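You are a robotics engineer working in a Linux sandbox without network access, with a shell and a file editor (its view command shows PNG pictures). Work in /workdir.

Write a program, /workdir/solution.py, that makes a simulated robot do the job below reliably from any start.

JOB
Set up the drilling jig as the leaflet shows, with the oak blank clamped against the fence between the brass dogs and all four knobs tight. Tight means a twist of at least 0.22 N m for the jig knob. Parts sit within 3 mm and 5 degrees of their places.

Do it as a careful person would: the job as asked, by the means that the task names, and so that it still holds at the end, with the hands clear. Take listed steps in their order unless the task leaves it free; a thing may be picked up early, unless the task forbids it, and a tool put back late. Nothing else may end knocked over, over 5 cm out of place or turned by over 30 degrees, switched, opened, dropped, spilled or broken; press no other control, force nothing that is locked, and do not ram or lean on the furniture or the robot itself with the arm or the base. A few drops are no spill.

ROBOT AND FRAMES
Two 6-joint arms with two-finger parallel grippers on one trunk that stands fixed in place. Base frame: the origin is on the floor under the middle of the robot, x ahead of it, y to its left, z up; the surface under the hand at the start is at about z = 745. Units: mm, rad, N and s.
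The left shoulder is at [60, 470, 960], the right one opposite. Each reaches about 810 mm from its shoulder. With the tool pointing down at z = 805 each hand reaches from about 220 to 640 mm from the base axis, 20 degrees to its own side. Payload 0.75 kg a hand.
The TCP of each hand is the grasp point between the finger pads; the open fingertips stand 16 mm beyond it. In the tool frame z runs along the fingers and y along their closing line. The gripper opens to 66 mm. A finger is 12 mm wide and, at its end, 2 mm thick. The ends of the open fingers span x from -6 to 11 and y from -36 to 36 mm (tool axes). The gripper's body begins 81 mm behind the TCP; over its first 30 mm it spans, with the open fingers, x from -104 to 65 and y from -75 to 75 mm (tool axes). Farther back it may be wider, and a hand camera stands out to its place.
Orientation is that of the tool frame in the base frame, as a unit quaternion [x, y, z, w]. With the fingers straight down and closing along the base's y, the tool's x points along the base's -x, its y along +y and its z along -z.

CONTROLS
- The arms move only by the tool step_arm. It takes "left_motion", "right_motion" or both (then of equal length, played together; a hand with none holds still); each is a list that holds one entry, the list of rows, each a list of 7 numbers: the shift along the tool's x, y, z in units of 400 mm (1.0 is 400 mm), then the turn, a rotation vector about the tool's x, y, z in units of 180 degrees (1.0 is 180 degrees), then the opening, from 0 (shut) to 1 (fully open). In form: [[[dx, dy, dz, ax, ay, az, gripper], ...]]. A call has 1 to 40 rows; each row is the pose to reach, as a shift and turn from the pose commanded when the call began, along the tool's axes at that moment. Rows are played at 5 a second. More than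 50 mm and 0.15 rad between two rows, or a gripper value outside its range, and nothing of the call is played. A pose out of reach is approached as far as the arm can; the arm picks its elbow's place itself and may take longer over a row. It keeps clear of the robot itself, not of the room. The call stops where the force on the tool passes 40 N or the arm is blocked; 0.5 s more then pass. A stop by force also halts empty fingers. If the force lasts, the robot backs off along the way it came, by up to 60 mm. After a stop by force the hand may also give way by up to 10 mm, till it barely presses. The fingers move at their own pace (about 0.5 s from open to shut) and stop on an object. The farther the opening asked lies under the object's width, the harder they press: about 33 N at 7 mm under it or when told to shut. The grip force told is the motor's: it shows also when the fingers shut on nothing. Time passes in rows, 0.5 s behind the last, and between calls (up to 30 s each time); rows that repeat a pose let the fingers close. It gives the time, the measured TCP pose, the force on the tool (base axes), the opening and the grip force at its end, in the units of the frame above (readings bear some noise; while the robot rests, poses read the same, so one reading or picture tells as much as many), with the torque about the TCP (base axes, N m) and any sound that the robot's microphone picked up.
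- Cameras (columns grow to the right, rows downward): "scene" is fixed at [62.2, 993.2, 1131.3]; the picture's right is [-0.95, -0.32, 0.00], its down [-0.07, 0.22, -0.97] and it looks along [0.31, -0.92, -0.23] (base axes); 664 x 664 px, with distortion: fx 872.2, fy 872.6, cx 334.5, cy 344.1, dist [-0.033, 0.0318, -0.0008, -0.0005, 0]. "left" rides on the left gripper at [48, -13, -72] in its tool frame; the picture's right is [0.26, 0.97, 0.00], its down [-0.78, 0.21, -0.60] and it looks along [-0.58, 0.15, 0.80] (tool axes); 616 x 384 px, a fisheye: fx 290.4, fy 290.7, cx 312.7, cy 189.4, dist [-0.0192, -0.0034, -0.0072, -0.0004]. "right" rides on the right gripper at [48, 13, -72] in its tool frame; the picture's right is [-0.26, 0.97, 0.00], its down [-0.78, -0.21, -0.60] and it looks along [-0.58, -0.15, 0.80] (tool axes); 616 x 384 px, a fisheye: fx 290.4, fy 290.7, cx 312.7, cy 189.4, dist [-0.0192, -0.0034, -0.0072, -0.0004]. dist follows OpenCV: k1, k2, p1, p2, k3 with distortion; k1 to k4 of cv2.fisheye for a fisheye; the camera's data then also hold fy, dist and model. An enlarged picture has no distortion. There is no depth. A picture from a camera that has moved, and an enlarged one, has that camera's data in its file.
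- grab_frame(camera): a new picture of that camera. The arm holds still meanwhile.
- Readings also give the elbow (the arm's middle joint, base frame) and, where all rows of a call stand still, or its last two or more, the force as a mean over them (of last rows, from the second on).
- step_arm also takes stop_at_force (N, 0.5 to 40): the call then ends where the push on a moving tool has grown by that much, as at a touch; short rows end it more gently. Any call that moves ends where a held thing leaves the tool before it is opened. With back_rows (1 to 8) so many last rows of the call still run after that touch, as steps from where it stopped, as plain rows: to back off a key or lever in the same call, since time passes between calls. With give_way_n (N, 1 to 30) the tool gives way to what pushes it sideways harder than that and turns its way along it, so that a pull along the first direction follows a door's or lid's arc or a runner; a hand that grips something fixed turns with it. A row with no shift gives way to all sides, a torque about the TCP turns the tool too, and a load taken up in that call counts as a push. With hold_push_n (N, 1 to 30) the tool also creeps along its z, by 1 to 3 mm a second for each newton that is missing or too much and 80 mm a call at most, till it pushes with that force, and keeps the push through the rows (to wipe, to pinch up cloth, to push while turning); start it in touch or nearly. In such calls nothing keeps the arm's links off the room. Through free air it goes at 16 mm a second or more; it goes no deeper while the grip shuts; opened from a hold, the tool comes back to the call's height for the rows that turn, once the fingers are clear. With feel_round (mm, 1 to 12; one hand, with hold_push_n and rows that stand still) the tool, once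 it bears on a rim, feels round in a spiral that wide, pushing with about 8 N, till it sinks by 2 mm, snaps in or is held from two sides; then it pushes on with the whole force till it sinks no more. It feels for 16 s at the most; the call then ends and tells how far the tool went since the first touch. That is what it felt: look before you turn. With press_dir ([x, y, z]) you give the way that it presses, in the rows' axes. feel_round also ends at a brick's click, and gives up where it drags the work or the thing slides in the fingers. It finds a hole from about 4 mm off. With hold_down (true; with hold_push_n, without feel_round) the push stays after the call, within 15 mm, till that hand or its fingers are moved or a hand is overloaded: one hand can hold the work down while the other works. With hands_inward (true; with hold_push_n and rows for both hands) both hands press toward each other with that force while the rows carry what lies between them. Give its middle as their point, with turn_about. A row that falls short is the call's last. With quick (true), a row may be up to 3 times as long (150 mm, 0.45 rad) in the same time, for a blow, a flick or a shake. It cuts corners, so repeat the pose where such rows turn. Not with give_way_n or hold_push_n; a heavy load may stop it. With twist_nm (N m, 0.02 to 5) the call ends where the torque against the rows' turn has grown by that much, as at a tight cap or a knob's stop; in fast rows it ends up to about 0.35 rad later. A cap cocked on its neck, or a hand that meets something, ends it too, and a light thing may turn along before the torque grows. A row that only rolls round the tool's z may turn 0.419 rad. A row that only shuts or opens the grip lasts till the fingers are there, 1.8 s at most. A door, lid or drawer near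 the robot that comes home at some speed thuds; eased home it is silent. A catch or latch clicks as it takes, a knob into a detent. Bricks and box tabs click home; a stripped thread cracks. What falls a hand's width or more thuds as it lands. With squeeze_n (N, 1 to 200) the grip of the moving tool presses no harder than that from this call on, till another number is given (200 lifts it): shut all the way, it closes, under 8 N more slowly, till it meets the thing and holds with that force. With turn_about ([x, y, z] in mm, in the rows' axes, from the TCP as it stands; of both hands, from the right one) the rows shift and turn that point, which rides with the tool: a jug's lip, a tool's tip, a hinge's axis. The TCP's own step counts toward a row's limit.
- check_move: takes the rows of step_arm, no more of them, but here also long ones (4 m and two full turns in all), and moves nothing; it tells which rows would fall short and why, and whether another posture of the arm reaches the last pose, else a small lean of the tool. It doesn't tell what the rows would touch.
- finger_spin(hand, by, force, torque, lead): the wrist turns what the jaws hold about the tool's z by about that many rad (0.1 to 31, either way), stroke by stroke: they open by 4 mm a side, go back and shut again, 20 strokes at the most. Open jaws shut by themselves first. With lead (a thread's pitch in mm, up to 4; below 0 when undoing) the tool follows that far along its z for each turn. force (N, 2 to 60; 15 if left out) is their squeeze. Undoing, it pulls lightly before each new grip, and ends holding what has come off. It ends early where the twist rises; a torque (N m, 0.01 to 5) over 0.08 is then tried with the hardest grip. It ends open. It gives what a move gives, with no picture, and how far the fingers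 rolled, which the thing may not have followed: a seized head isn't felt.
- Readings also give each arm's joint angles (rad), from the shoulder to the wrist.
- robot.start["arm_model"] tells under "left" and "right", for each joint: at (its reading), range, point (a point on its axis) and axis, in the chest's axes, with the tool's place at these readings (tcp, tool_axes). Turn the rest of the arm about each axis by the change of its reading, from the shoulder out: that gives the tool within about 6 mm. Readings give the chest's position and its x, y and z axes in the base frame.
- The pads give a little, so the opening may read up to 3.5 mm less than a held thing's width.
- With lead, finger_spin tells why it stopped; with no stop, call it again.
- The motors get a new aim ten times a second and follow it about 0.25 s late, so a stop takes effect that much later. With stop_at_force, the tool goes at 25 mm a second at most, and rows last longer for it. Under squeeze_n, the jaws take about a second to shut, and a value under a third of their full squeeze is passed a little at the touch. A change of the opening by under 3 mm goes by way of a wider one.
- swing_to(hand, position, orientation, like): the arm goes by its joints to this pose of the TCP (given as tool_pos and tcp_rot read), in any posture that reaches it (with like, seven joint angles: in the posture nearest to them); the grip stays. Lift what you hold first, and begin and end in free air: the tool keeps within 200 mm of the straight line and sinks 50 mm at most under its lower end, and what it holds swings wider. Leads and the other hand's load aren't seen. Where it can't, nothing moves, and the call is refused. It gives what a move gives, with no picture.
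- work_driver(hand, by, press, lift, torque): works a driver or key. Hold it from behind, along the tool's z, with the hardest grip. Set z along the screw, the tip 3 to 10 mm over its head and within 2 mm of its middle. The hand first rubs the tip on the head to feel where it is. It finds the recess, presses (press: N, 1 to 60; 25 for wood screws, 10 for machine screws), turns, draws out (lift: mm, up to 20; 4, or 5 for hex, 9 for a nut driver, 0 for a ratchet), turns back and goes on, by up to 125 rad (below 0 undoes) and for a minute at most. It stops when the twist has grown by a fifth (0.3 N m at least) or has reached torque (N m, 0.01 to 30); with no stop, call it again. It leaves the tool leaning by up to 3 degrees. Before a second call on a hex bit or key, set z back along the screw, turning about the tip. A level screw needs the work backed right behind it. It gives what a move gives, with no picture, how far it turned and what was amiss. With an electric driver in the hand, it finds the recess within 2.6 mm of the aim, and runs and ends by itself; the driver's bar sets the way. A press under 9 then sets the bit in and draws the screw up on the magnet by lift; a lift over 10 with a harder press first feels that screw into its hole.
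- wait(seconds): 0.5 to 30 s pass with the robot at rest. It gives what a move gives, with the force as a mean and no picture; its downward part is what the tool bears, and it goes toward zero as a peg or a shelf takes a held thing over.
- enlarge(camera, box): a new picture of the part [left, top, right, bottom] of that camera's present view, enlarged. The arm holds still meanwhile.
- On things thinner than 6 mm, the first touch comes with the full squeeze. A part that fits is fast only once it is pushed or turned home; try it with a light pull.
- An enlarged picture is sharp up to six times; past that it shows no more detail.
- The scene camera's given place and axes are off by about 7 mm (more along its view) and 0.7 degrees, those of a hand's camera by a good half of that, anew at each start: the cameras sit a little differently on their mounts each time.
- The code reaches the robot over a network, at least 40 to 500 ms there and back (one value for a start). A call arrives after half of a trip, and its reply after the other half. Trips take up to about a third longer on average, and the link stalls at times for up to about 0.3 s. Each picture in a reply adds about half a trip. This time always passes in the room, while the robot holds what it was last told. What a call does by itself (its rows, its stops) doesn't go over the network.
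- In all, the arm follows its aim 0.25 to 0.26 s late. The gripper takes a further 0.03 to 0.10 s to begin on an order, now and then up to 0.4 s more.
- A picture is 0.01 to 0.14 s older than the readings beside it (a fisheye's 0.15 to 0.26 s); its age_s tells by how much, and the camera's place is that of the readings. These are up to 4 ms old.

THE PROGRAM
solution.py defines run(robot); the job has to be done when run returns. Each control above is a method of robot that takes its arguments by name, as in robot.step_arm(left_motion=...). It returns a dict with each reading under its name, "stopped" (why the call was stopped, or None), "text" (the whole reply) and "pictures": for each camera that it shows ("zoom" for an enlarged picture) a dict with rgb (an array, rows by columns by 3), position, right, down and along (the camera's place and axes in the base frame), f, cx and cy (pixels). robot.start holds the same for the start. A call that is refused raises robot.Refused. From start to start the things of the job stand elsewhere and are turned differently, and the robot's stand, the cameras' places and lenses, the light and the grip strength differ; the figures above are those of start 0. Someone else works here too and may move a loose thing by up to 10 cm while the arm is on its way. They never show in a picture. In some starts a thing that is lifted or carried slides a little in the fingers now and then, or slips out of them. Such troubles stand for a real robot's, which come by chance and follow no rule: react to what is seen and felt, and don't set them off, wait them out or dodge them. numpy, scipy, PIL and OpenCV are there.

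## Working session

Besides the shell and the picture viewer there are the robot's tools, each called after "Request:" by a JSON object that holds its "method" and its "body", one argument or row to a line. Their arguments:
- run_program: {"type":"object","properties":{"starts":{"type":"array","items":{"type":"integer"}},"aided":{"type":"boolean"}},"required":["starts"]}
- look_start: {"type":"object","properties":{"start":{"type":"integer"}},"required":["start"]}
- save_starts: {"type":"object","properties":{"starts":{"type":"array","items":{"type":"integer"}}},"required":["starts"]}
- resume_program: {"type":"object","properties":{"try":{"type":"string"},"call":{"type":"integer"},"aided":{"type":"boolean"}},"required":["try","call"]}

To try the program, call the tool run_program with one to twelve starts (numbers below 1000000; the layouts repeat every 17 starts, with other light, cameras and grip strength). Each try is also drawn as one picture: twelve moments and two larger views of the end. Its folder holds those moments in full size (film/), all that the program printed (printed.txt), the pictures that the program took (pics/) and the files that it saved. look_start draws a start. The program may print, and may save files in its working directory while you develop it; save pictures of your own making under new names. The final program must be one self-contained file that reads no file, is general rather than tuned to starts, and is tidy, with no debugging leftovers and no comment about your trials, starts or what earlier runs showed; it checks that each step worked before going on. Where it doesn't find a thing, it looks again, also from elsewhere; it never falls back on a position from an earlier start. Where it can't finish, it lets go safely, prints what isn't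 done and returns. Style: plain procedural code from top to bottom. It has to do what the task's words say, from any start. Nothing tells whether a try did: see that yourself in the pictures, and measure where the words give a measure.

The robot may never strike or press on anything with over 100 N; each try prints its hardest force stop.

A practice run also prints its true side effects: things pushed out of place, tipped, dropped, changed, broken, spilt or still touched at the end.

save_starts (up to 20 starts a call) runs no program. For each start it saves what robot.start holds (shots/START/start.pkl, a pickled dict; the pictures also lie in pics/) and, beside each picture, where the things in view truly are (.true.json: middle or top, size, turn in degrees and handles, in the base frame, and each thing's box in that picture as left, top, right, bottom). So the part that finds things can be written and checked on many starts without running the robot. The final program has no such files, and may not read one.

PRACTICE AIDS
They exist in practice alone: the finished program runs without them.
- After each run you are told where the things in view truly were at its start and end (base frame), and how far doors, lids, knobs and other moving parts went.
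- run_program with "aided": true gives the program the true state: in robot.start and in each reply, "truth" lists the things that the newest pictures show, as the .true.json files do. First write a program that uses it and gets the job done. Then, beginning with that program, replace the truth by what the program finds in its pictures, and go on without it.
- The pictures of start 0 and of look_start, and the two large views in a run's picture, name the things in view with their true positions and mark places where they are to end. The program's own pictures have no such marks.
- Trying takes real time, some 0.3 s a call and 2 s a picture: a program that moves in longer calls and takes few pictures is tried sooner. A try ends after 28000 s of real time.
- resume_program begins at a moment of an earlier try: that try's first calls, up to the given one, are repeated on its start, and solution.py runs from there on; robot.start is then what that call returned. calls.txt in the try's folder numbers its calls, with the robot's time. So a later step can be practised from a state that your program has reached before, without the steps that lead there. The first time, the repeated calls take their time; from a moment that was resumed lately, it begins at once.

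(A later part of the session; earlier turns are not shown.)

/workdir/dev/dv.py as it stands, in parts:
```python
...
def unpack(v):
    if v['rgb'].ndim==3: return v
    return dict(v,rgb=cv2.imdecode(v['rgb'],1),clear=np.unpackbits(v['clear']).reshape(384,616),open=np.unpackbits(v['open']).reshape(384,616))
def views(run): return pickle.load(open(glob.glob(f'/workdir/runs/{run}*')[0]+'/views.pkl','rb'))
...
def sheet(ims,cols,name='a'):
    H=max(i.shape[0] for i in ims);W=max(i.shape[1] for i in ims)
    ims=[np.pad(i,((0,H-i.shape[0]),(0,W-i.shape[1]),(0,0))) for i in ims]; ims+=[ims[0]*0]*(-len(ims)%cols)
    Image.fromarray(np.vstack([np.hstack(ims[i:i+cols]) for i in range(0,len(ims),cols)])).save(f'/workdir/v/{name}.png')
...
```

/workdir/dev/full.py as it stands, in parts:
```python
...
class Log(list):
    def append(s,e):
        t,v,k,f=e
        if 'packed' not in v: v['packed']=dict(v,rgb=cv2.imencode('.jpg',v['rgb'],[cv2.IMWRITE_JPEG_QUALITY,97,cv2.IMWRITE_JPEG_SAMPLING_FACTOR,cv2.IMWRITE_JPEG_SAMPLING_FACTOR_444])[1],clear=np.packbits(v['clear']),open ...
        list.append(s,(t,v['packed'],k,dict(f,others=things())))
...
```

View /workdir/runs/023_start13/film.png

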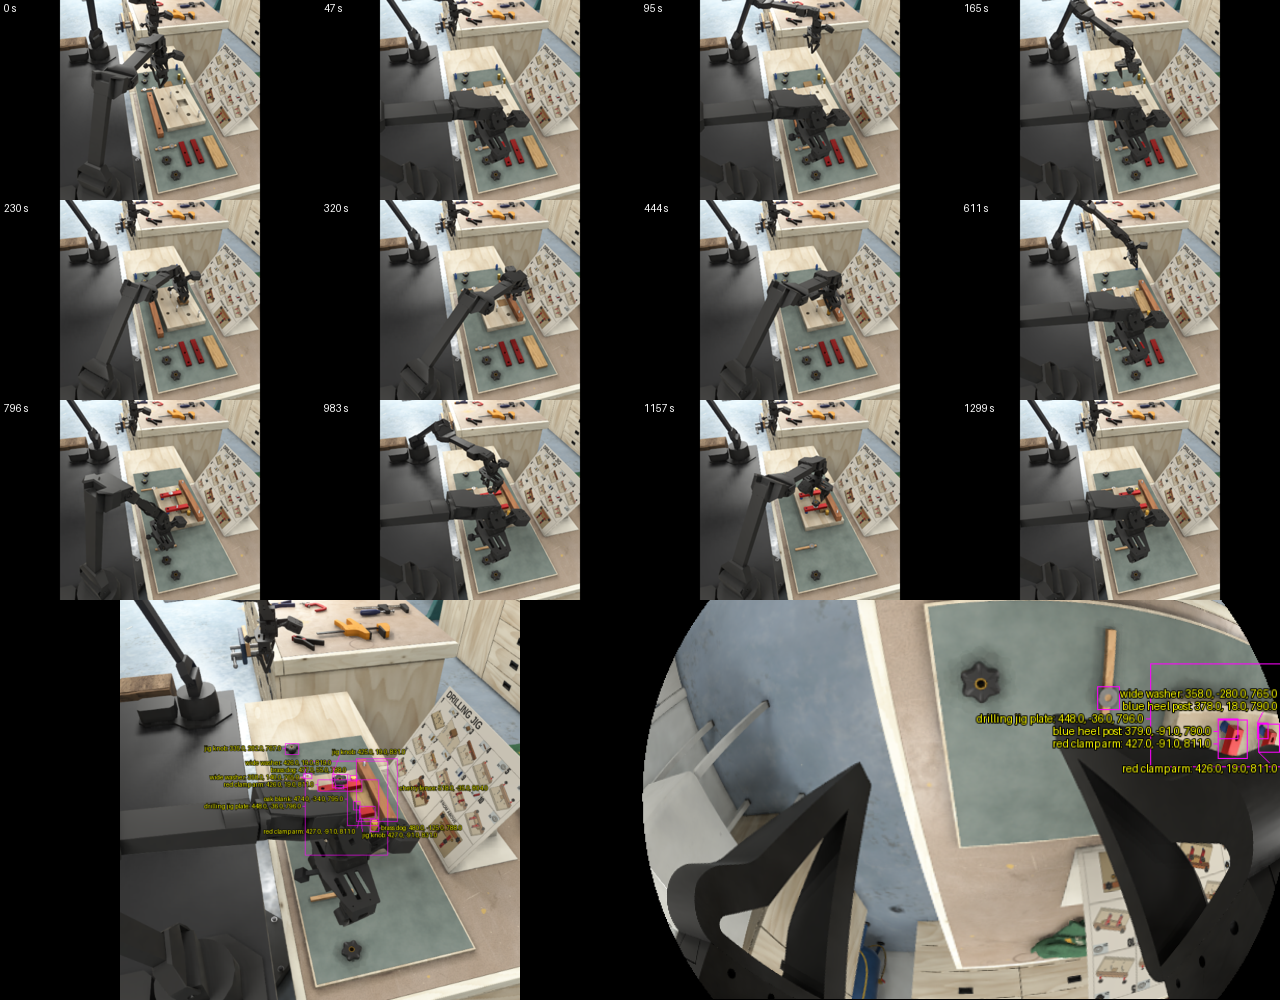

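```bash
cd /workdir/runs; grep -n -E "^(tighten|  stroke|   above|  overview|#|STEP|==)" 023_start1/out.txt | cut -c1-130 | sed -n 1,150p
```

```text
29:== insert [29.  0. 12.] right cost 2.7  call 57 101.3
49:== fence [70.  0. 30.] right cost 0.6  call 82 154.9
63:  overview [-0.6 -0.2 -0.3  0.   0.1  0.1] match 0.97 good 200
65:== washer [ 70. 120.  66.] right cost 2.7  call 109 210.6
71:# 121 STOPPED stopped in row 7 (right hand): the held thing left the tool; the commanded pose is now the measured one stopped i
79:== washer [ 70. 120.  66.] right cost 2.7  call 223 374.5
91:== washer [  70. -120.   66.] right cost 1.0  call 246 422.9
101:== knob [ 70. 120.  68.] right cost 1.8  call 264 452.5
113:tighten right tilt 37 window 115 call 288
117:  stroke 116 of 115 [ 2.5 -3.  -0.9  0.4  0.1] w 34.8 12.1 tq -0.03 F [-6.8, -8.1, -0.7] 505.6
118:  stroke 116 of 115 [ 3.3 -3.4  0.   0.3  0.1] w 35.0 11.7 tq -0.02 F [-7.9, -10.4, 0.0] 514.5
119:  stroke 116 of 115 [ 2.  -3.  -1.7  0.6  0.2] w 34.8 11.4 tq -0.03 F [-7.0, -8.5, 0.1] 523.9
120:  stroke 115 of 115 [ 4.7 -4.1  3.2  0.6 -0.3] w 35.2 11.8 tq 0.13 F [-6.5, -8.6, 1.1] 533.3
124:   above 5.5 slip -0 turned 8.1  
125:  stroke 115 of 115 [ 1.7 -0.2  1.3  0.7 -0.3] w 35.1 12.0 tq -0.02 F [-6.4, -7.9, -0.4] 543.4
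126:  stroke 116 of 115 [ 0.7 -0.  -2.   0.5  0.2] w 34.6 12.2 tq 0.01 F [-6.3, -7.6, -1.0] 552.8
127:  stroke 115 of 115 [ 0.3 -0.   0.2  0.6  0.5] w 34.7 12.5 tq 0.08 F [-7.8, -9.2, 0.7] 561.7
128:  stroke 116 of 115 [0.3 0.  1.8 0.4 0.2] w 34.7 12.3 tq -0.05 F [-7.8, -9.1, 0.6] 571.5
132:   above 3.7 slip -0 turned 16.1  
133:  stroke 115 of 115 [ 3.3 -1.1  1.9  0.7 -0.1] w 34.6 12.2 tq 0.04 F [-6.3, -9.2, 1.0] 582.4
134:  stroke 115 of 115 [ 1.  -0.1  0.2  0.8  0.1] w 34.6 12.2 tq 0.09 F [-7.5, -8.4, -0.1] 591.8
135:  stroke 115 of 115 [ 1.9 -0.9  0.6  0.6 -0. ] w 35.0 12.1 tq 0.04 F [-8.1, -8.2, -0.6] 601.1
136:  stroke 116 of 115 [ 1.8 -0.7  1.1  0.6  0. ] w 35.1 12.5 tq 0.06 F [-7.1, -8.7, 0.7] 610.6
139:   above 2.3 slip 0 turned 24.2  
140:  stroke 115 of 115 [ 1.3 -0.4 -0.2  0.7  0.3] w 34.9 12.4 tq 0.08 F [-3.8, -6.3, -0.1] 621.0
141:  stroke 115 of 115 [ 2.4 -0.9  1.   0.8 -0.2] w 34.9 12.8 tq 0.04 F [-5.3, -8.1, -0.6] 630.9
142:  stroke 115 of 115 [ 3.  -1.   2.3  0.5 -0.1] w 35.1 12.1 tq 0.01 F [-7.0, -8.0, 0.4] 641.0
146:   above 1.0 slip 0 turned 30.2  
147:  stroke 115 of 115 [ 2.4 -0.9  1.9  0.8 -0.2] w 34.9 11.9 tq -0.01 F [-7.1, -9.1, -0.3] 651.7
148:  stroke 116 of 115 [ 2.5 -0.8  1.8  0.6 -0.2] w 34.6 11.6 tq -0.00 F [-6.3, -8.1, 1.1] 660.7
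152:   above 0.3 slip 1 turned 34.3  
153:  stroke 115 of 115 [ 4.7 -1.9  3.1  0.2 -0.1] w 35.8 12.6 tq 0.29 F [-5.5, -9.0, 0.8] 671.6
154:# 339 STOPPED stopped in row 20 (right hand): the held thing left the tool; the commanded pose is now the measured one stopped
155:  stroke 102 of 115 [ 13.5 -11.1   6.    0.8  -0.9] w 0.0 7.2 tq -0.02 F [6.7, 4.4, 1.2] 681.6
159:   above 0.3 None turned 38.1  
160:  overview [-13.8  -5.9  -0.2   0.   -0.    3.2] match 0.98 good 223
167:tighten right tilt 30 window 130 call 350
171:  stroke 12 of 12 [ 6.2  2.9  8.3  0.7 -1.1] w 36.3 12.7 tq 0.24 F [-2.5, -2.1, 0.7] 703.9
175:   above -0.4 slip 12 turned 1.0 stiff 
176:  stroke 12 of 12 [ 8.   5.1 10.9  1.1 -1.6] w 35.7 11.7 tq 0.24 F [1.7, 0.3, 1.8] 709.0
180:   above -0.3 slip 11 turned 2.0 stiff 
181:  stroke 12 of 12 [ 7.6  5.3 12.5  1.2 -1.6] w 35.5 10.8 tq 0.09 F [1.1, 0.2, 0.6] 714.5
185:   above -0.3 slip 12 turned 3.0 stiff 
186:  stroke 12 of 12 [ 6.9  4.8  8.8  0.8 -1.3] w 36.2 12.0 tq 0.24 F [-0.2, -0.5, 0.8] 719.6
189:   above -0.4 slip 12 turned 4.0 stiff 
190:  stroke 12 of 12 [ 6.7  4.5  8.7  1.  -1.1] w 36.3 11.8 tq 0.19 F [0.0, -0.8, 2.1] 724.7
194:   above -0.2 slip 12 turned 5.0 stiff 
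195:  stroke 12 of 12 [ 6.7  4.2  9.3  0.9 -1.3] w 36.0 12.2 tq 0.21 F [1.0, -0.9, -0.2] 729.8
199:   above -0.3 slip 11 turned 6.0 stiff 
200:  stroke 12 of 12 [ 7.7  5.3 12.2  1.2 -1.7] w 35.6 11.1 tq 0.13 F [-0.6, -1.3, 2.2] 734.9
204:   above -0.5 slip 12 turned 7.0 stiff 
205:  stroke 12 of 12 [ 5.9  3.6  8.8  0.6 -1.3] w 36.3 13.1 tq 0.30 F [-2.2, -2.9, 1.1] 740.0
209:   above -0.3 slip 12 turned 8.0 stiff 
210:  stroke 12 of 12 [ 7.2  4.7 10.3  1.  -1.3] w 36.1 11.6 tq 0.20 F [3.5, 1.9, 1.7] 745.0
214:   above -0.4 slip 12 turned 9.0 stiff 
215:  stroke 12 of 12 [ 6.9  4.4 10.2  0.8 -1.3] w 35.9 12.2 tq 0.15 F [-0.3, -2.5, 0.7] 750.6
219:   above -0.4 slip 12 turned 10.0 stiff 
220:  stroke 12 of 12 [ 7.3  4.8 11.1  1.  -1.5] w 36.0 11.2 tq 0.11 F [-2.0, -3.4, 2.1] 755.6
224:   above -0.3 slip 12 turned 11.0 stiff 
225:  stroke 11 of 12 [ 0.2  4.3  3.9  0.2 -0.5] w 37.2 13.3 tq 0.31 F [6.9, 3.9, -0.5] 762.8
229:   above -0.8 slip 11 turned 12.0 stiff 
230:  stroke 11 of 12 [ 0.8  7.   6.9  0.5 -0.9] w 36.2 12.4 tq 0.26 F [9.3, 6.2, 0.9] 768.0
234:   above -1.2 slip 11 turned 13.0 stiff 
235:  stroke 11 of 12 [ 0.8  5.2  6.1  0.5 -0.8] w 36.7 12.9 tq 0.29 F [9.1, 5.0, 0.3] 773.1
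239:   above -1.0 slip 11 turned 14.0 stiff 
240:  stroke 11 of 12 [ 0.8  4.1  4.9  0.3 -0.9] w 36.7 12.7 tq 0.31 F [8.6, 3.9, -1.4] 778.7
244:   above -1.2 slip 11 turned 15.0 stiff 
245:  stroke 11 of 12 [ 0.8  4.   5.5  0.3 -0.9] w 36.9 12.6 tq 0.37 F [0.0, 0.8, -2.0] 784.3
249:   above -1.2 slip 11 turned 16.0 stiff TIGHT
250:  overview [ 0.9  0.4 -0.1  0.1 -0.   0.1] match 1.00 good 213
252:== knob [  70. -120.   68.] right cost 0.1  call 422 794.6
262:tighten right tilt 0 window 335 call 443
266:  stroke 335 of 335 [ 0.5 -0.8 -0.5 -0.   0. ] w 35.0 11.8 tq 0.09 F [-2.6, -0.8, -0.5] 848.6
267:  stroke 335 of 335 [ 1.4 -0.2 -0.2  0.  -0.3] w 39.6 11.9 tq 0.12 F [1.8, -0.1, -0.8] 860.8
268:  stroke 335 of 335 [ 1.7 -0.9  0.9 -0.  -0.3] w 35.1 10.6 tq 0.11 F [1.6, -0.7, -0.9] 871.5
269:  stroke 335 of 335 [ 1.3 -0.6  1.5  0.1 -0.1] w 36.9 9.9 tq 0.08 F [-0.7, -0.4, -1.0] 882.7
273:   above 2.2 slip 10 turned 23.4  
274:  stroke 335 of 335 [ 0.8 -0.1 -1.   0.  -0. ] w 39.9 12.6 tq 0.10 F [1.7, -1.0, 0.5] 901.4
278:   above 1.3 slip -24 turned 29.2 stiff 
279:  stroke 12 of 12 [ 1.2 -0.8  0.7  0.  -0. ] w 34.8 11.9 tq 0.11 F [-4.4, -2.1, -0.1] 909.6
283:   above 0.8 slip 0 turned 30.2  
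284:  stroke 335 of 335 [ 2.3  0.1  1.2  0.1 -0.5] w 34.9 11.2 tq 0.07 F [-1.4, 1.0, -0.1] 924.9
288:   above -0.1 slip -0 turned 36.1  
289:# 471 STOPPED stopped in row 21 (right hand): the torque grew by the amount asked; the commanded pose is now the measured one 
290:  stroke 139 of 335 [-2.3 -3.2  0.4 -0.4  0.7] w 39.2 10.9 tq -0.44 F [-1.5, -0.3, 3.0] 936.8
293:   above -0.8 slip -29 turned 38.5 stiff 
294:  stroke 11 of 12 [ 0.3  0.8  1.1 -0.  -0.1] w 36.4 12.5 tq 0.45 F [4.1, 1.0, 1.5] 944.6
298:   above -0.8 slip 7 turned 39.5 stiff TIGHT
299:  overview [ 0.4  0.2 -0.3  0.1  0.   0. ] match 0.97 good 202
301:== dog [30.  90.2 10. ] left cost 4.7 staged call 483 957.0
306:== dog [30.  90.2 10. ] right cost 1.2  call 499 988.2
320:STEP FAILED 7 dog GaveUp('it is not to be seen, or no hand can take it to its place')
321:== blank [31.  0. 30.] right cost 1.9  call 526 1038.6
336:== post [-70.  55.  12.] left cost 2.3 staged call 557 1100.0
342:== post [-70.  55.  12.] right cost 0.0  call 573 1132.6
353:== post [-70. -55.  12.] left cost 3.0 staged call 596 1172.3
359:== post [-70. -55.  12.] right cost 0.0  call 612 1203.3
374:== arm [-22.  55.  48.] right cost 0.6  call 639 1250.3
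389:== arm [-22. -55.  48.] right cost 0.7  call 665 1302.3
403:== washer [-22.  55.  62.] right cost 1.0  call 691 1349.3
424:STEP FAILED 14 washer GaveUp('it is not to be seen, or no hand can take it to its place')
```

```bash
cd /workdir/runs; for s in 0 1 2 5 13 16; do echo "--- $s"; grep -n -E "^(==|STEP|  turned|  pulled|fails)" 023_start$s/out.txt | grep -A3 -E "knob|STEP" | cut -c1-150 | head -24; done
```

```text
--- 0
83:== knob [ 70. 120.  68.] right cost 1.8  call 170 310.6
90:  turned [  1.2  -0.5  -3.8   1.    0.2 -39.7] [-6.8, -6.6, -0.9]
91:  pulled [  0.9  -0.5  -3.8   1.1   0.3 -39.8] [6.4, 5.8, -7.2]
154:== knob [  70. -120.   68.] right cost 0.2  call 266 579.3
160:  turned [ -0.4  -0.6  -4.2   0.4   0.1 -39.8] [-2.4, -0.8, -0.1]
161:  pulled [ -1.1  -0.8  -4.3   0.3   0.1 -39.8] [5.6, 1.7, -10.8]
208:== dog [30.  90.2 10. ] left cost 3.4 staged call 330 745.0
--
368:STEP FAILED 12 arm GaveUp('it is not to be seen, or no hand can take it to its place')
369:== washer [-22.  55.  62.] right cost 1.2  call 669 1393.6
386:== washer [-22. -55.  62.] right cost 1.0  call 697 1445.6
416:STEP FAILED 14 washer Budget()
418:fails [12, 14] calls 850 real 2437
--- 1
101:== knob [ 70. 120.  68.] right cost 1.8  call 264 452.5
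109:  turned [  0.8  -0.7  -4.5  -0.1   0.3 -39.9] [-11.9, -8.5, 3.4]
110:  pulled [  0.6  -0.8  -4.   -0.2   0.3 -40. ] [4.2, 3.8, -8.0]
252:== knob [  70. -120.   68.] right cost 0.1  call 422 794.6
258:  turned [ -0.3   0.4  -4.9   0.2   1.3 -39.7] [-8.1, -1.3, 3.0]
259:  pulled [ -0.5   0.4  -4.4   0.2   1.3 -39.8] [6.5, 2.8, -5.9]
301:== dog [30.  90.2 10. ] left cost 4.7 staged call 483 957.0
--
320:STEP FAILED 7 dog GaveUp('it is not to be seen, or no hand can take it to its place')
321:== blank [31.  0. 30.] right cost 1.9  call 526 1038.6
336:== post [-70.  55.  12.] left cost 2.3 staged call 557 1100.0
342:== post [-70.  55.  12.] right cost 0.0  call 573 1132.6
--
424:STEP FAILED 14 washer GaveUp('it is not to be seen, or no hand can take it to its place')
426:fails [7, 14] calls 807 real 2282
--- 2
137:STEP FAILED 8 blank GaveUp('it is not to be seen, or no hand can take it to its place')
138:== post [-70.  55.  12.] left cost 1.4  call 277 559.5
148:== post [-70. -55.  12.] left cost 2.1 staged call 298 600.4
153:== post [-70. -55.  12.] right cost 0.1  call 313 632.6
--
242:STEP FAILED 11 arm Budget()
244:fails [8, 11] calls 493 real 1634
--- 5
48:STEP FAILED 0 insert GaveUp('it is not to be seen, or no hand can take it to its place')
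49:== fence [70.  0. 30.] right cost 2.2  call 106 225.0
54:== fence [70.  0. 30.] right cost 2.3  call 121 256.4
67:== dog [30.  90.2 10. ] left cost 2.0  call 142 308.2
--
114:STEP FAILED 7 dog Budget()
119:fails [0, 7] calls 328 real 896
--- 13
116:STEP FAILED 8 blank GaveUp('it is not to be seen, or no hand can take it to its place')
117:== post [-70.  55.  12.] left cost 0.1  call 276 546.6
133:== post [-70. -55.  12.] left cost 1.5  call 304 598.1
145:== arm [-22.  55.  48.] right cost 1.2  call 323 635.2
--
190:== knob [-22.  55.  64.] left cost 0.4  call 420 823.4
196:  turned [  0.3  -0.4  -3.9   0.   -0.2 -39.5] [-5.6, 5.9, 2.0]
197:  pulled [  0.2  -0.4  -3.8   0.1  -0.2 -39.6] [7.2, -7.9, -5.0]
258:== knob [-22. -55.  64.] right cost 0.1  call 511 1106.4
264:  turned [ -0.5   0.5  -4.5   0.2   0.5 -39.1] [3.0, 2.7, 3.6]
265:  pulled [ -0.7   0.4  -4.3   0.4   0.4 -39.1] [6.5, 6.3, -11.7]
313:fails [8] calls 581 real 1992
--- 16
123:== knob [ 70. 120.  68.] left cost 3.2  call 282 522.3
130:  turned [ -0.5  -3.3  -1.9  -0.3  -0.3 -40.4] [-7.6, 5.2, 1.6]
131:  pulled [  3.1  -5.6  11.3  -0.6  -1.5 -40.5] [8.2, -6.7, -2.2]
137:  turned [ 10.5   7.7  -4.5   0.4  -0.8 -39. ] [-6.7, 5.9, -0.1]
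--
146:== knob [ 70. 120.  68.] left cost 3.2  call 332 671.2
153:  turned [  0.1  -0.8  -4.4   0.3   0.2 -40.1] [-9.7, 6.8, 1.4]
154:  pulled [ -0.2  -0.6  -4.    0.4   0.3 -40.2] [6.7, -5.4, -7.1]
242:== knob [  70. -120.   68.] right cost 1.0  call 454 985.1
248:  turned [  0.4   0.2  -4.1   0.3  -0.4 -39.4] [-9.2, -6.0, 3.2]
249:  pulled [  0.3   0.2  -4.    0.3  -0.4 -39.4] [6.0, 3.0, -1.3]
300:== dog [30.  90.2 10. ] left cost 2.4  call 534 1235.5
--
438:== knob [-22.  55.  64.] left cost 2.0  call 836 1789.8
444:  turned [  0.2  -0.5  -4.3   0.6   0.1 -39.4] [-7.0, 6.0, 0.7]
445:  pulled [  0.1  -0.5  -4.1   0.6   0.1 -39.5] [4.2, -7.1, -6.1]
496:== knob [-22. -55.  64.] right cost 0.2  call 925 2053.7
503:  turned [ -0.5  -0.4  -3.9  -0.2   0.5 -39.8] [-3.6, -2.6, -0.5]
504:  pulled [ -0.6  -0.3  -3.8  -0.1   0.5 -39.9] [8.8, 7.3, -5.4]
547:fails [] calls 989 real 3476
```

```bash
cd /workdir/runs; sed -n 123,160p 023_start16/out.txt | cut -c1-220; echo; sed -n 83,153p 023_start0/out.txt | grep -v "plate \[" | cut -c1-150 | tail -50
```

```text
== knob [ 70. 120.  68.] left cost 3.2  call 282 522.3
pick knob left tilt 30 [359.1 209.4 755.5] [ 0.1  0.1 -0.5] match 1.00 seen 0.98 fill 0.67
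  miss [-0.3  1.   1.1] width 34.4
  grip [-0.5  0.1  0.7  0.1  0.3  0. ] match 0.96 good 72 [0.3 0.3 0.3 0.8 0.8 0.3]
  plate [ 0.3 -0.4 -0.  -0.1 -0.2 -0. ] match 0.92 good 209 [0.1 0.1 0.1]
  dab 0 aim [0. 0. 0.] poised [-1.1  0.9  0.1  0.4 -0. ] landed [-0.8  1.  -1.6  0.1  0.3 -0. ] F 1.2
    stirred [-0.3 -0.4 -5.3  0.1  0.4 -0.3] F 5.3
  turned [ -0.5  -3.3  -1.9  -0.3  -0.3 -40.4] [-7.6, 5.2, 1.6]
  pulled [  3.1  -5.6  11.3  -0.6  -1.5 -40.5] [8.2, -6.7, -2.2]
  DRIFT [ 0.6 -0.2  0.7]
  grip [ 0.7  0.2 -0.2  1.2  1.9  0.6] match 0.84 good 63 [0.4 0.3 0.3 0.8 1.  0.4]
  plate [-0.1 -0.3  0.3 -0.  -0.1  0. ] match 0.99 good 256 [0.1 0.1 0.1]
  dab 0 aim [0. 0. 0.] poised [-0.1 -0.3 -0.1  0.3 -0.2] landed [ 0.  -0.1 -1.7 -0.   0.3 -0.2] F 3.5
    stirred [ 2.4 -0.8 -2.5 -0.1 -0.2 -0.2] F 6.5
  turned [ 10.5   7.7  -4.5   0.4  -0.8 -39. ] [-6.7, 5.9, -0.1]
  pulled [ 11.7   7.    3.6   0.2  -1.3 -39.2] [3.5, -2.6, -3.0]
  grip [ 0.4 -0.7 -0.3  1.5  0.4 -0.2] match 0.96 good 72 [0.3 0.2 0.3 0.6 0.7 0.3]
  plate [ 0.3 -0.1  0.3 -0.  -0.1 -0.3] match 0.99 good 278 [0.1 0.1 0.1]
  dab 0 aim [0. 0. 0.] poised [ 0.   0.5 -0.   0.4  0.3] landed [ 1.5 -0.2 -1.8 -0.1  0.1  0.2] F 3.1
  turned [  2.5  -1.5  -1.8  -0.1  -0.4 -39.5] [-5.7, 4.6, 1.4]
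  pulled [  3.9  -2.6   6.5  -0.3  -1.1 -39.5] [6.1, -3.8, -1.6]
  grip [ 0.9 -0.   0.2 -0.2  3.8  0.1] match 0.91 good 67 [0.3 0.2 0.3 0.6 0.7 0.3]
  set down [359.2 209.5 755. ] [ 0.7  0.6 -0.9  0.2  0.2 -0.2]
== knob [ 70. 120.  68.] left cost 3.2  call 332 671.2
pick knob left tilt 30 [359.9 210.1 755. ] [-0.4 -0.2  0.2] match 0.94 seen 1.00 fill 0.40
  miss [-0.1 -0.5  0.1] width 34.5
  regrip? 0.76 71 -> 0.82 75 [ 0.9  0.1 -0.2  0.3 -1.2  0. ]
  grip [-0.5  0.2  0.7 -0.1 -0.5 -0.1] match 0.76 good 71 [0.3 0.3 0.2 0.3 0.4 0.5]
  plate [ 0.7  0.1 -0.4  0.1 -0.1  0. ] match 0.94 good 184 [0.1 0.1 0.2]
  dab 0 aim [0. 0. 0.] poised [-0.3 -0.2 -0.1  0.4  0. ] landed [ 0.1 -0.  -4.3  0.1  0.4 -0.1] F 0.3
  turned [  0.1  -0.8  -4.4   0.3   0.2 -40.1] [-9.7, 6.8, 1.4]
  pulled [ -0.2  -0.6  -4.    0.4   0.3 -40.2] [6.7, -5.4, -7.1]
  DRIFT [ 0.8 -0.1  2.5]
  plate [ 1.4 -1.8  2.3 -0.2 -0.3  0.1] match 0.98 good 257 [0.1 0.2 0.1]
  home [  0.3   0.1  -0.1  -0.1  -0.3 -25.6] match 0.91 good 97 fill 0.35
  DRIFT [ 0.3 -0.1 -1.3]
  plate [-1.1  1.1 -2.1 -0.1 -0.   0.1] match 0.96 good 194 [0.2 0.1 0.2]
  home [  0.5  -0.1  -0.5   0.2  -0.4 -25.5] match 0.94 good 107 fill 0.85

  home [  0.4  -0.2  -0.8  -0.1   0.3 -10.2] match 0.91 good 95 fill 0.84
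tighten right tilt 37 window 115 call 193
  DRIFT [-0.7 -0.7 -0. ]
  home [ 0.5  1.2 -0.6  1.   0.2  0.3] match 0.89 good 100 fill 0.62
  stroke 116 of 115 [-0.2 -0.8 -0.1  0.4  0.4] w 34.9 10.4 tq -0.04 F [-10.1, -11.0, 0.0] 364.3
  stroke 115 of 115 [-0.1 -0.5  1.2  0.5  0.3] w 35.1 9.9 tq 0.03 F [-7.5, -8.8, -0.3] 374.0
  stroke 115 of 115 [ 0.9 -0.8  2.1  0.4  0.3] w 35.2 10.0 tq 0.06 F [-9.0, -10.3, -0.2] 384.5
  stroke 115 of 115 [-1.   0.2  0.1  0.2  0.6] w 35.2 9.6 tq 0.04 F [-10.6, -10.6, -0.3] 394.2
  home [ 0.5 -0.5 -0.7 -0.5 -0.3 24.1] match 0.70 good 81 fill 0.88
   above 5.4 slip 1 turned 8.1  
  stroke 115 of 115 [0.  1.5 2.1 0.8 0.3] w 35.4 9.7 tq -0.03 F [-7.1, -8.8, -0.2] 405.5
  stroke 115 of 115 [-0.7  1.7  2.4  0.6  0.2] w 35.0 9.8 tq 0.08 F [-6.9, -8.6, 1.7] 415.6
  stroke 115 of 115 [-3.8  2.8 -0.9  0.3  0.7] w 35.3 9.6 tq 0.08 F [-8.5, -9.3, 0.1] 425.9
  stroke 115 of 115 [-1.9  2.3  1.4  0.5  0.2] w 34.9 10.0 tq 0.07 F [-7.3, -8.5, 0.3] 435.6
  home [ 1.3 -0.9 -1.9 -0.7 -0.8 -0.2] match 0.70 good 81 fill 0.93
   above 3.6 slip 1 turned 16.1  
  stroke 115 of 115 [-0.2  1.4  2.4  0.8  0.2] w 35.3 10.1 tq 0.09 F [-7.3, -8.6, 0.4] 446.9
  stroke 115 of 115 [-1.5  1.6  1.8  0.6  0.2] w 34.8 9.5 tq 0.05 F [-6.1, -7.7, -0.6] 456.6
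  stroke 115 of 115 [-0.5  1.6  2.6  0.4  0.2] w 34.7 10.0 tq -0.02 F [-8.3, -9.7, 1.0] 467.1
  stroke 115 of 115 [-2.   2.   2.3  0.7  0.3] w 34.8 10.1 tq 0.13 F [-8.0, -8.5, 0.1] 478.5
  home [ 0.9 -0.9 -1.6 -0.9 -0.7 -1.8] match 0.72 good 84 fill 0.91
   above 2.0 slip -1 turned 24.1  
  stroke 115 of 115 [-0.4  1.5  1.6  0.6  0.3] w 34.9 10.2 tq 0.12 F [-7.7, -10.0, 1.0] 489.8
  stroke 115 of 115 [-2.5  1.9  1.6  0.2  0.4] w 35.0 9.5 tq 0.01 F [-8.2, -9.3, 0.0] 500.8
  home [ 0.2 -0.3 -0.6 -0.1 -0.1  1.1] match 0.73 good 85 fill 0.91
   above 1.4 slip 1 turned 28.1  
  stroke 115 of 115 [0.4 1.2 2.  0.7 0.2] w 35.1 9.9 tq 0.02 F [-6.7, -8.4, 0.2] 511.9
  stroke 115 of 115 [-0.9  1.6  1.2  0.5  0.4] w 34.8 9.4 tq -0.01 F [-7.3, -8.2, 0.9] 522.5
  home [ 0.7 -0.7 -1.  -0.8 -0.5 -0.1] match 0.77 good 90 fill 0.85
   above 0.4 slip 1 turned 32.1  
  stroke 115 of 115 [0.1 1.3 2.8 0.6 0.3] w 35.1 9.9 tq 0.02 F [-8.5, -10.8, 1.0] 533.8
  stroke 115 of 115 [-0.8  1.6  1.6  0.3  0.3] w 35.3 10.2 tq 0.43 F [-6.2, -8.9, 0.4] 543.9
  home [-0.2 -0.2 -0.6 -0.1  0.1  1. ] match 0.73 good 85 fill 0.91
   above -0.2 slip 2 turned 36.2  
# 246 STOPPED stopped in row 7 (right hand): the torque grew by the amount asked; the commanded pose is now the measured one stopped in row 7 (right h
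  stroke 6 of 115 [ 0.7 -1.7  3.9 -0.2 -0.7] w 37.6 8.4 tq -0.05 F [-4.5, -2.5, 0.5] 551.9
  DRIFT [-0.8 -0.5  0.3]
  home [ 0.5  0.3 -0.5  0.2  0.  -3. ] match 0.71 good 83 fill 0.82
   above -0.7 slip 10 turned 36.7 stiff 
  stroke 12 of 12 [ 3.4  2.7  6.9  0.7 -0.7] w 37.2 12.3 tq 0.20 F [-2.8, -3.7, 0.1] 559.2
  home [ 0.7 -0.1  0.4  0.2 -1.  -0.7] match 0.70 good 83 fill 0.97
   above -0.3 slip 11 turned 37.7 stiff 
  stroke 12 of 12 [ 1.   2.1  3.8  0.3 -0.6] w 37.7 12.1 tq 0.23 F [-3.1, -2.5, 0.1] 564.8
  home [ 0.4 -0.3  0.  -0.2 -0.6 -1. ] match 0.69 good 81 fill 0.98
   above -0.3 slip 11 turned 38.7 stiff 
  stroke 12 of 12 [ 1.7  2.3  5.4  0.5 -0.6] w 37.8 12.3 tq 0.36 F [-2.4, -2.7, -0.3] 570.1
  home [-0.6 -0.5  0.3  0.1  0.1 -1.1] match 0.69 good 82 fill 0.97
   above 0.0 slip 11 turned 39.7 stiff TIGHT
  overview [-0.8  0.2 -0.1  0.1 -0.   0. ] match 0.97 good 221
  fence [-0.1  0.1 -0.   0.  -0.  -0.1] match 0.99
```

```bash
cd /workdir/runs; sed -n 369,416p 023_start0/out.txt | cut -c1-170; echo ------; sed -n 65,100p 023_start1/out.txt | cut -c1-170; echo -----; sed -n 403,424p 023_start1/out.txt | cut -c1-170
```

```text
== washer [-22.  55.  62.] right cost 1.2  call 669 1393.6
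pick washer right tilt 0 [305.7  41.1 764.2] [ 0.6 -0.2 -0.8] match 0.83 seen 1.00 fill 0.97
  miss [-0.3 -0.2  0.4] width 21.8
  DRIFT [-1.  -0.3  0.1]
  grip [-2.  -0.9 -2.   0.5 -0.6  0. ] match 0.96 good 24 [0.5 0.2 0.9 1.3 1.5 1.5]
  plate [ 0.   0.1 -0.3  0.  -0.1 -0. ] match 0.94 good 156 [0.1 0.1 0.1]
  dab 0 aim [0. 0. 0.] poised [ 0.   0.  -0.2  0.4  0.2] landed [-0.6 -0.1 -1.5 -0.2  0.3  0.3] F 2.0
    stirred [-0.6 -0.  -1.9 -0.3  0.2 -0. ] F 5.5
  grip [0.6 0.  0.2 0.  0.2 0. ] match 1.00 good 6 [0.6 0.4 1.4 1.5 2.9 1.5]
  plate [ 0.2 -0.1 -0.3  0.1 -0.  -0. ] match 0.94 good 139 [0.1 0.2 0.1]
  dab 1 aim [0. 0. 0.] poised [ 0.1 -1.2 -0.5 -0.2 -0. ] landed [ 0.2 -1.  -1.3 -0.6 -0.2  0. ] F 1.8
    stirred [-0.  -0.4 -2.2 -0.5 -0.   0.3] F 1.9
  dab 2 aim [ 0.6 -0.5  0. ] poised [ 0.1 -0.2 -0.5 -0.1  0.3] landed [ 0.5  0.  -1.3 -0.4 -0.1  0.3] F 1.5
    stirred [ 0.7  0.  -4.9 -0.6 -0.   0. ] F 1.8
  sink [ 0.5  1.2 -0.1  0.2 -0.   0. ] F [3.8, 2.5, -0.6]
  plate [ 0.   0.3 -0.2  0.  -0.1  0. ] match 0.97 good 183 [0.1 0.1 0.1]
  home [-0.2  0.4 -0.3  0.3  0.1 -0. ] match 0.85 good 35 fill 0.96
== washer [-22. -55.  62.] right cost 1.0  call 697 1445.6
pick washer right tilt 0 [ 364.8 -378.7  764.3] [ 0.4  0.2 -0.7] match 1.00 seen 1.00 fill 1.00
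  miss [ 0.9 -0.3  1.6] width 21.7
  regrip? 0.65 17 -> 0.83 20 [ 0.1  0.2  0.3 -3.   2.6  0.1]
  grip [ 0.2 -0.7 -1.2  1.6  2.4 -0.1] match 0.83 good 20 [0.9 0.2 1.3 1.3 2.1 2. ]
  plate [-0.1  0.  -0.   0.  -0.1  0. ] match 0.95 good 121 [0.1 0.1 0.1]
  dab 0 aim [0. 0. 0.] poised [-0.3 -0.3 -0.6  0.1 -0. ] landed [-0.5 -1.  -7.4 -1.   0.6  0. ] F 1.9
  sink [ 0.9 -0.5 -1.8 -0.1  0.1  0.2] F [2.0, 2.3, -0.9]
  plate [ 0.2 -0.2 -0.1  0.1 -0.   0. ] match 0.97 good 144 [0.1 0.1 0.1]
  home [-0.5 -0.3 -2.9  0.  -0.1 -0. ] match 0.46 good 19 fill 0.58
  DRIFT [-1.  -0.2 -0. ]
  plate [-0.6  0.1 -0.1 -0.  -0.1 -0. ] match 0.95 good 161 [0.1 0.1 0.1]
  home [-0.9  0.  -1.4 -0.  -0.2 -0. ] match 0.31 good 11 fill 0.87
  plate [-0.2 -0.4 -0.1 -0.  -0.1 -0. ] match 0.97 good 131 [0.1 0.2 0.2]
  home [ 0.3  0.8 -0.9 -0.   0.1 -0. ] match 0.31 good 11 fill 0.80
  DRIFT [-0.7  0.2  0.3]
  found washer [ 440.8 -121.   830.9] tilt 0 score 0.35
  DRIFT [-0.8  0.2  0. ]
  DRIFT [-0.9 -0.3 -0.2]
  found washer [ 440.8 -119.1  830.2] tilt 0 score 0.38
  found washer [671.6  20.6 753.3] tilt 0 score 0.43
  found washer [ 660.  -140.   752.9] tilt 0 score 0.47
  DRIFT [-0.8 -0.1  0.3]
  DRIFT [ 0.1 -0.7  0.6]
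  DRIFT [0.8 0.3 0.3]
  found washer [ 440.6 -116.9  830.5] tilt 0 score 0.37
  DRIFT [-0.7 -0.3  0.1]
  DRIFT [-0.6  0.2  0.6]
  found washer [ 430.9 -111.6  830.1] tilt 0 score 0.52
  DRIFT [-0.8  0.1  0. ]
STEP FAILED 14 washer Budget()
------
== washer [ 70. 120.  66.] right cost 2.7  call 109 210.6
pick washer right tilt 22 [409.8 -14.6 764.4] [ 0.7  0.1 -1.1] match 0.88 seen 1.00 fill 0.73
  miss [ 0.8 -0.7  1.2] width 21.2
  regrip? 0.38 11 -> 0.75 24 [ 5.7  3.4 -4.6  5.1 -4.5  0.1]
  grip [-6.4  0.2  6.5 -2.4 -3.8  0.8] match 0.75 good 24 [1.5 0.2 1.3 1.4 1.3 2. ]
  plate [ 0.1 -0.4 -0.8 -0.1  0.  -0.1] match 0.96 good 132 [0.2 0.1 0.2]
# 121 STOPPED stopped in row 7 (right hand): the held thing left the tool; the commanded pose is now the measured one stopped in row 7 (right hand): the held thing left t
  found washer [ 592.2 -104.5  822. ] tilt 0 score 0.16
  DRIFT [0.1 0.3 0.8]
  found washer [ 598.8 -108.2  822.3] tilt 0 score 0.09
  found washer [257.  215.1 745. ] tilt 0 score 0.33
  found washer [ 641.4 -607.7  745.1] tilt 0 score 0.22
  DRIFT [-0.8 -0.2  0.3]
  found washer [  190.  -1028.6   753. ] tilt 0 score 0.15
== washer [ 70. 120.  66.] right cost 2.7  call 223 374.5
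pick washer right tilt 22 [354.  -13.5 763.8] [ 0.8  0.1 -0.7] match 0.78 seen 1.00 fill 0.75
  miss [-0.5 -0.4 -2.8] width 21.3
  regrip? 0.78 18 -> 0.86 19 [ 4.2  2.2 -3.7  1.8 -2.3 -0. ]
  grip [ 0.3  0.9  0.4 -0.5  0.2  0.2] match 0.78 good 18 [1.1 0.3 0.9 1.1 0.9 1.5]
  plate [ 0.  -0.1 -0.7 -0.2  0.  -0. ] match 0.84 good 114 [0.2 0.2 0.3]
  dab 0 aim [0. 0. 0.] poised [-0.4 -0.9  0.3  0.3 -0.3] landed [ 0.5 -0.4 -1.5  0.3  0.1 -0.2] F 3.6
    stirred [ 0.5  0.3 -6.2  0.1  0.2  0.2] F 1.6
  sink [ 0.5  0.2 -2.4  0.  -0.1  0.2] F [-1.6, -1.8, 2.5]
  DRIFT [0.4 0.5 0.5]
  plate [ 0.3  0.4 -0.5 -0.2 -0.  -0. ] match 0.95 good 114 [0.2 0.2 0.3]
  home [-0.1  0.  -0.1  0.2  0.1  0. ] match 0.78 good 32 fill 0.74
== washer [  70. -120.   66.] right cost 1.0  call 246 422.9
pick washer right tilt 0 [ 402.5 -434.9  763.6] [-0.1 -0.2 -0.7] match 0.98 seen 1.00 fill 0.80
  miss [-1.2 -0.1 -0.6] width 23.0
  regrip? 0.68 13 -> 0.71 12 [-0.9 -0.2  1.8 -1.   2.8 -0. ]
  grip [-1.1  0.6 -0.6 -0.1 -0.7  0. ] match 0.68 good 13 [0.5 0.2 1.  1.3 1.9 1.5]
  plate [-0.4 -0.1  0.  -0.  -0.1  0.1] match 0.94 good 203 [0.1 0.1 0.1]
  dab 0 aim [0. 0. 0.] poised [ 0.3 -0.4 -0.   0.1 -0.1] landed [-0.7 -0.5 -5.9 -0.2  0.5 -0. ] F 1.4
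  sink [-0.6 -0.3 -2.1 -0.1  0.1  0.1] F [7.3, 2.5, 2.8]
  plate [-0.2 -0.   0.2 -0.  -0.1  0. ] match 0.97 good 181 [0.1 0.1 0.2]
  home [ 0.3 -0.  -1.3 -0.2  0.4 -0. ] match 0.92 good 35 fill 0.77
-----
== washer [-22.  55.  62.] right cost 1.0  call 691 1349.3
pick washer right tilt 0 [ 346.5 -433.6  763.5] [ 0.4 -0.  -0.4] match 0.94 seen 1.00 fill 0.80
  miss [-0.1 -0.1 -0.3] width 21.6
  DRIFT [1.7 0.7 0.4]
  regrip? 0.20 2 -> 0.86 6 [-3.9 -2.8  5.3 -2.9  4.8 -0. ]
  grip [ 5.1 -0.2 -5.2 -0.1  5.8  0. ] match 0.86 good 6 [1.3 0.5 2.  2.  2.7 2. ]
  plate [ 2.   0.4 -0.1  0.1 -0.2 -0. ] match 0.93 good 111 [0.1 0.2 0.1]
  dab 0 aim [0. 0. 0.] poised [ 0.  -0.2 -0.1  0.  -0. ] landed [ 1.6  0.9  1.8  0.3 -0.5 -0.1] F 7.2
    stirred [ 2.   0.5  0.5  0.2 -0.3 -0.1] F 6.7
  regrip? 0.47 9 -> 0.89 8 [-0.3  0.  -2.8 -7.4 12.4 -0.1]
  grip [-1.5  0.3  1.9 -0.4 13.3  0.1] match 0.89 good 8 [1.9 0.4 1.7 1.7 1.9 2. ]
  plate [-2.  -0.3 -0.   0.1 -0.1  0.1] match 0.90 good 103 [0.1 0.1 0.1]
  dab 1 aim [0. 0. 0.] poised [ 0.3  0.5  0.6 -0.3  0.1] landed [ 0.7  1.  -0.4  0.9 -0.3 -0. ] F 5.1
    stirred [-0.5 -1.2 -5.7  0.2  0.1  0.1] F 1.5
  sink [ 0.8 -0.5  1.6  0.4 -0.2  0.1] F [-3.0, -1.9, 4.3]
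  DRIFT [0.6 0.3 1. ]
  plate [ 0.5  0.1  0.5 -0.  -0.  -0.2] match 0.90 good 128 [0.2 0.1 0.1]
  home [ 0.4 -0.8 -0.6  0.3 -0.6  0. ] match 0.70 good 30 fill 0.79
  found washer [ 469.3 -176.6  829.8] tilt 0 score 0.53
  found washer [ 546.  -114.7  793.9] tilt 0 score 0.42
  found washer [ 546.5 -115.1  793.4] tilt 0 score 0.54
STEP FAILED 14 washer GaveUp('it is not to be seen, or no hand can take it to its place')
```

```bash
cd /workdir/dev; cat t23.py; cat dv.py | head -50; python t23.py grip washer 0 24 023
```

```text
from dv import *
import sys
tag,kind,lo,hi=sys.argv[1],sys.argv[2],float(sys.argv[3]),float(sys.argv[4]); ims=[]; names=[]
for run in sorted(glob.glob('/workdir/runs/'+sys.argv[5]+'*')):
    run=run.split('/')[-1]
    for i,(t,v,k,f) in enumerate(pickle.load(open(f'/workdir/runs/{run}/views.pkl','rb'))):
        if t==tag and k==kind and lo<=f['match']<=hi: names.append((run,i,v,f))
step=max(1,int(np.ceil(len(names)/12))); half=int(sys.argv[6]) if len(sys.argv)>6 else 64
for run,i,v,f in names[::step][:12]:
    v=unpack(v); im=np.ascontiguousarray(crop(v,[(kind,f['pose'])],middle_of(kind,f['pose']),half,3 if half<70 else 2)); cv2.putText(im,f'{run[9:]}:{i} m{f["match"]:.2f} g{f["good"]}',(4,14),0,.5,(255,255,0),1); ims.append(im)
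print(len(names)); sheet(ims,4)
import pickle,json,glob,numpy as np,cv2,time
from PIL import Image
import core; from core import *
np.set_printoptions(suppress=True,linewidth=200,precision=2)
def unpack(v):
    if v['rgb'].ndim==3: return v
    return dict(v,rgb=cv2.imdecode(v['rgb'],1),clear=np.unpackbits(v['clear']).reshape(384,616),open=np.unpackbits(v['open']).reshape(384,616))
def views(run): return pickle.load(open(glob.glob(f'/workdir/runs/{run}*')[0]+'/views.pkl','rb'))
def truth(st):
    seen={}
    for f in glob.glob(f'/workdir/shots/{st%17}/pics/*.true.json'):
        d=json.load(open(f)); L=d if isinstance(d,list) else d.get('things',d)
        for t in L: seen[(t['name'],tuple(t['centre']))]=t
    return list(seen.values())
def big(view,scale=2): return cv2.resize(view['rgb'],None,fx=scale,fy=scale,interpolation=cv2.INTER_CUBIC)
def dots(im,view,P,col=(0,255,0)):
    scale=im.shape[1]/616
    for u,v in (project(view,P)+.5)*scale-.5:
        if abs(u)<9000 and abs(v)<9000: cv2.circle(im,(int(round(u)),int(round(v))),1 if scale>2.5 else 0,col,-1)
    return im
def overlay(im,view,kind,T,col=(0,255,0)):
    rows,_=outline(kind,apply(inv(T),view['camera'][:3,3])); return dots(im,view,apply(T,rows[:,:3]),col)
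def crop(view,things,centre,half=60,scale=4):
    im=big(view,scale)
    for k,(kind,T) in enumerate(things): overlay(im,view,kind,T,[(0,255,0),(255,0,255),(0,255,255)][k%3])
    u,v=project(view,np.array(centre,float)); u=int(np.clip(u,half,616-half)); v=int(np.clip(v,half,384-half))
    return im[(v-half)*scale:(v+half)*scale,(u-half)*scale:(u+half)*scale]
def sheet(ims,cols,name='a'):
    H=max(i.shape[0] for i in ims);W=max(i.shape[1] for i in ims)
    ims=[np.pad(i,((0,H-i.shape[0]),(0,W-i.shape[1]),(0,0))) for i in ims]; ims+=[ims[0]*0]*(-len(ims)%cols)
    Image.fromarray(np.vstack([np.hstack(ims[i:i+cols]) for i in range(0,len(ims),cols)])).save(f'/workdir/v/{name}.png')
class Fake:
    def __init__(s,start): s.start=start
KIND={'square insert':'insert','cherry fence':'fence','oak blank':'blank','brass dog':'dog','blue heel post':'post','red clamp arm':'arm','wide washer':'washer','jig knob':'knob'}
def tparts(st):
    "truth carried into my frame by way of the plate"
    L=truth(st); pl=[x for x in L if 'plate' in x['name']][0]
    M=WORLD['plate']['pose']@inv(pose([*pl['centre'][:2],756],rot((pl['yaw']+90)*DEG*Z)))
    return [(KIND[t['name']],apply(M,t['centre']),t) for t in L if t['name'] in KIND]
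24
```

View /workdir/v/a.png

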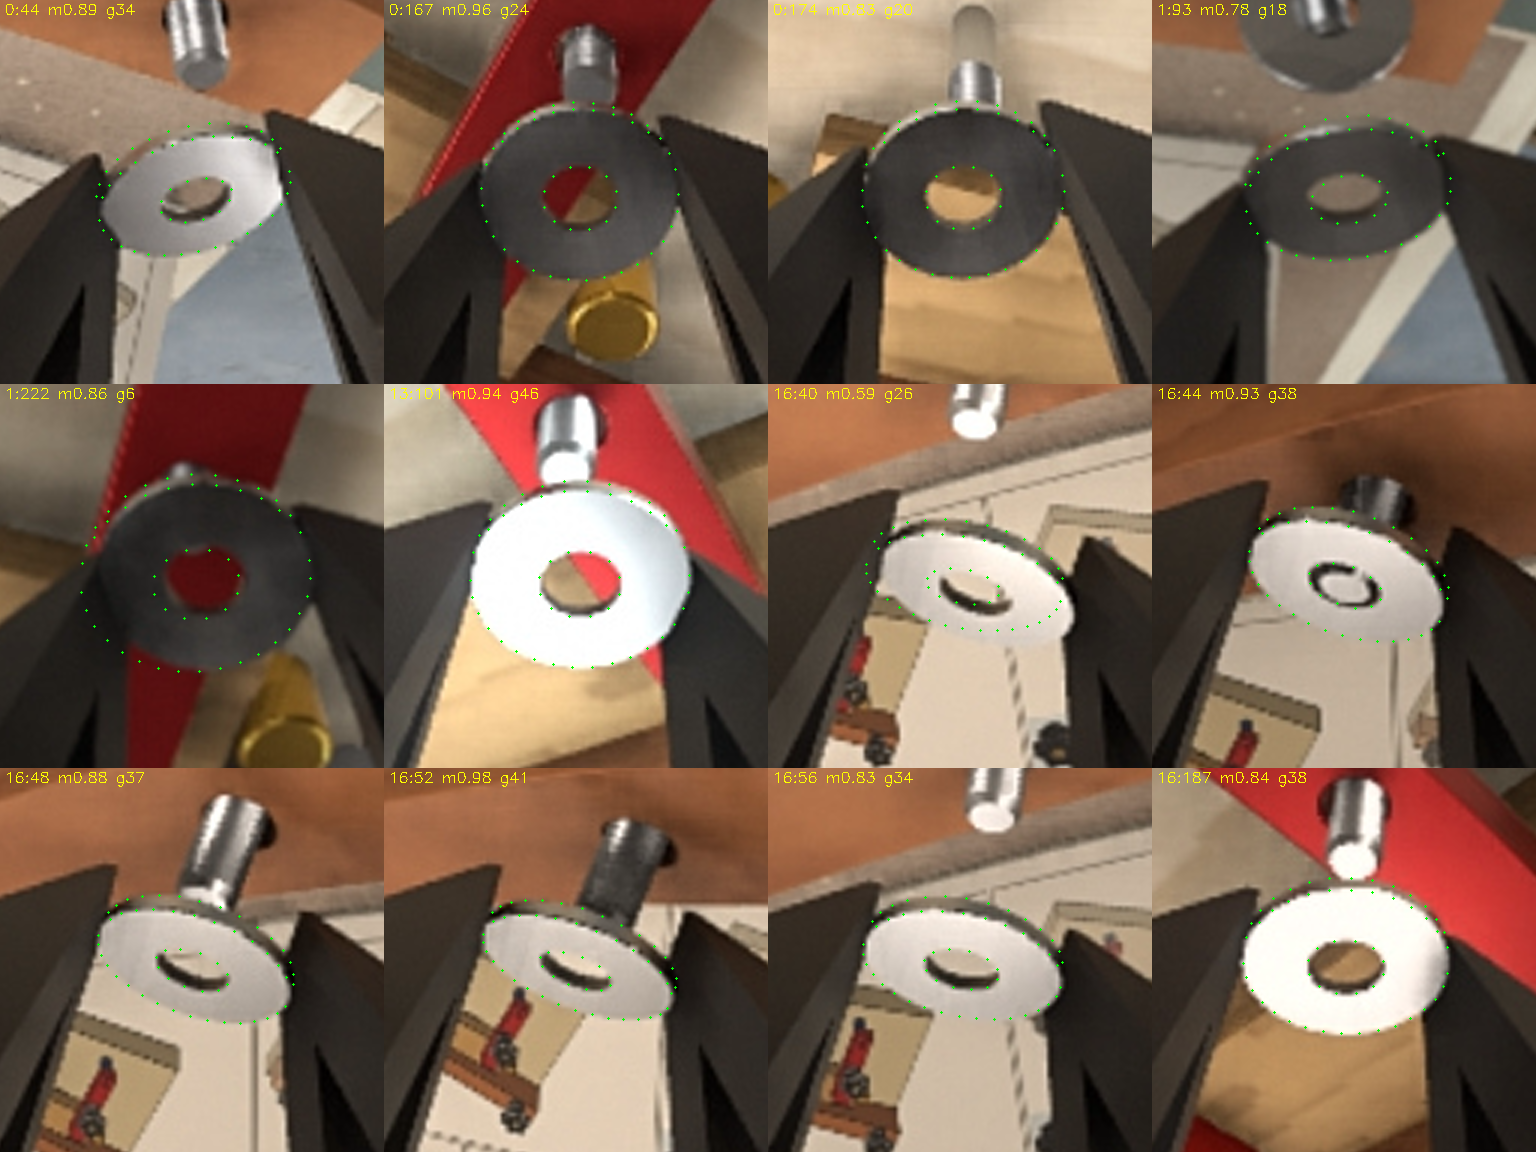

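```bash
cd /workdir/dev; cat > t30.py <<'E'
from dv import *
import sys
V=views(sys.argv[1]); ims=[]
for i in map(int,sys.argv[2:]):
    t,v,k,f=V[i]; v=unpack(v); im=np.ascontiguousarray(v['rgb'].copy()); cv2.putText(im,f'{i} {t} {k} call {v["call"]}',(4,14),0,.5,(255,255,0),1); ims.append(im)
sheet(ims,2)
E
python - <<'E'
from dv import *
V=views('023_start1/')
for i,(t,v,k,f) in enumerate(V):
    if t not in('survey','search') and 30<i<112: print(i,t,k,v['call'],end=' | ')
E
python t30.py 023_start1/ 43 93 96 95
```

```text
Traceback (most recent call last):
  File "<stdin>", line 2, in <module>
  File "/workdir/dev/dv.py", line 8, in views
    def views(run): return pickle.load(open(glob.glob(f'/workdir/runs/{run}*')[0]+'/views.pkl','rb'))
                                       ~~~~^^^^^^^^^^^^^^^^^^^^^^^^^^^^^^^^^^^^^^^^^^^^^^^^^^^^^^^^^
NotADirectoryError: [Errno 20] Not a directory: '/workdir/runs/023_start1/state1.pkl/views.pkl'
Traceback (most recent call last):
  File "/workdir/dev/t30.py", line 3, in <module>
    V=views(sys.argv[1]); ims=[]
  File "/workdir/dev/dv.py", line 8, in views
    def views(run): return pickle.load(open(glob.glob(f'/workdir/runs/{run}*')[0]+'/views.pkl','rb'))
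                                       ~~~~^^^^^^^^^^^^^^^^^^^^^^^^^^^^^^^^^^^^^^^^^^^^^^^^^^^^^^^^^
NotADirectoryError: [Errno 20] Not a directory: '/workdir/runs/023_start1/state1.pkl/views.pkl'
```

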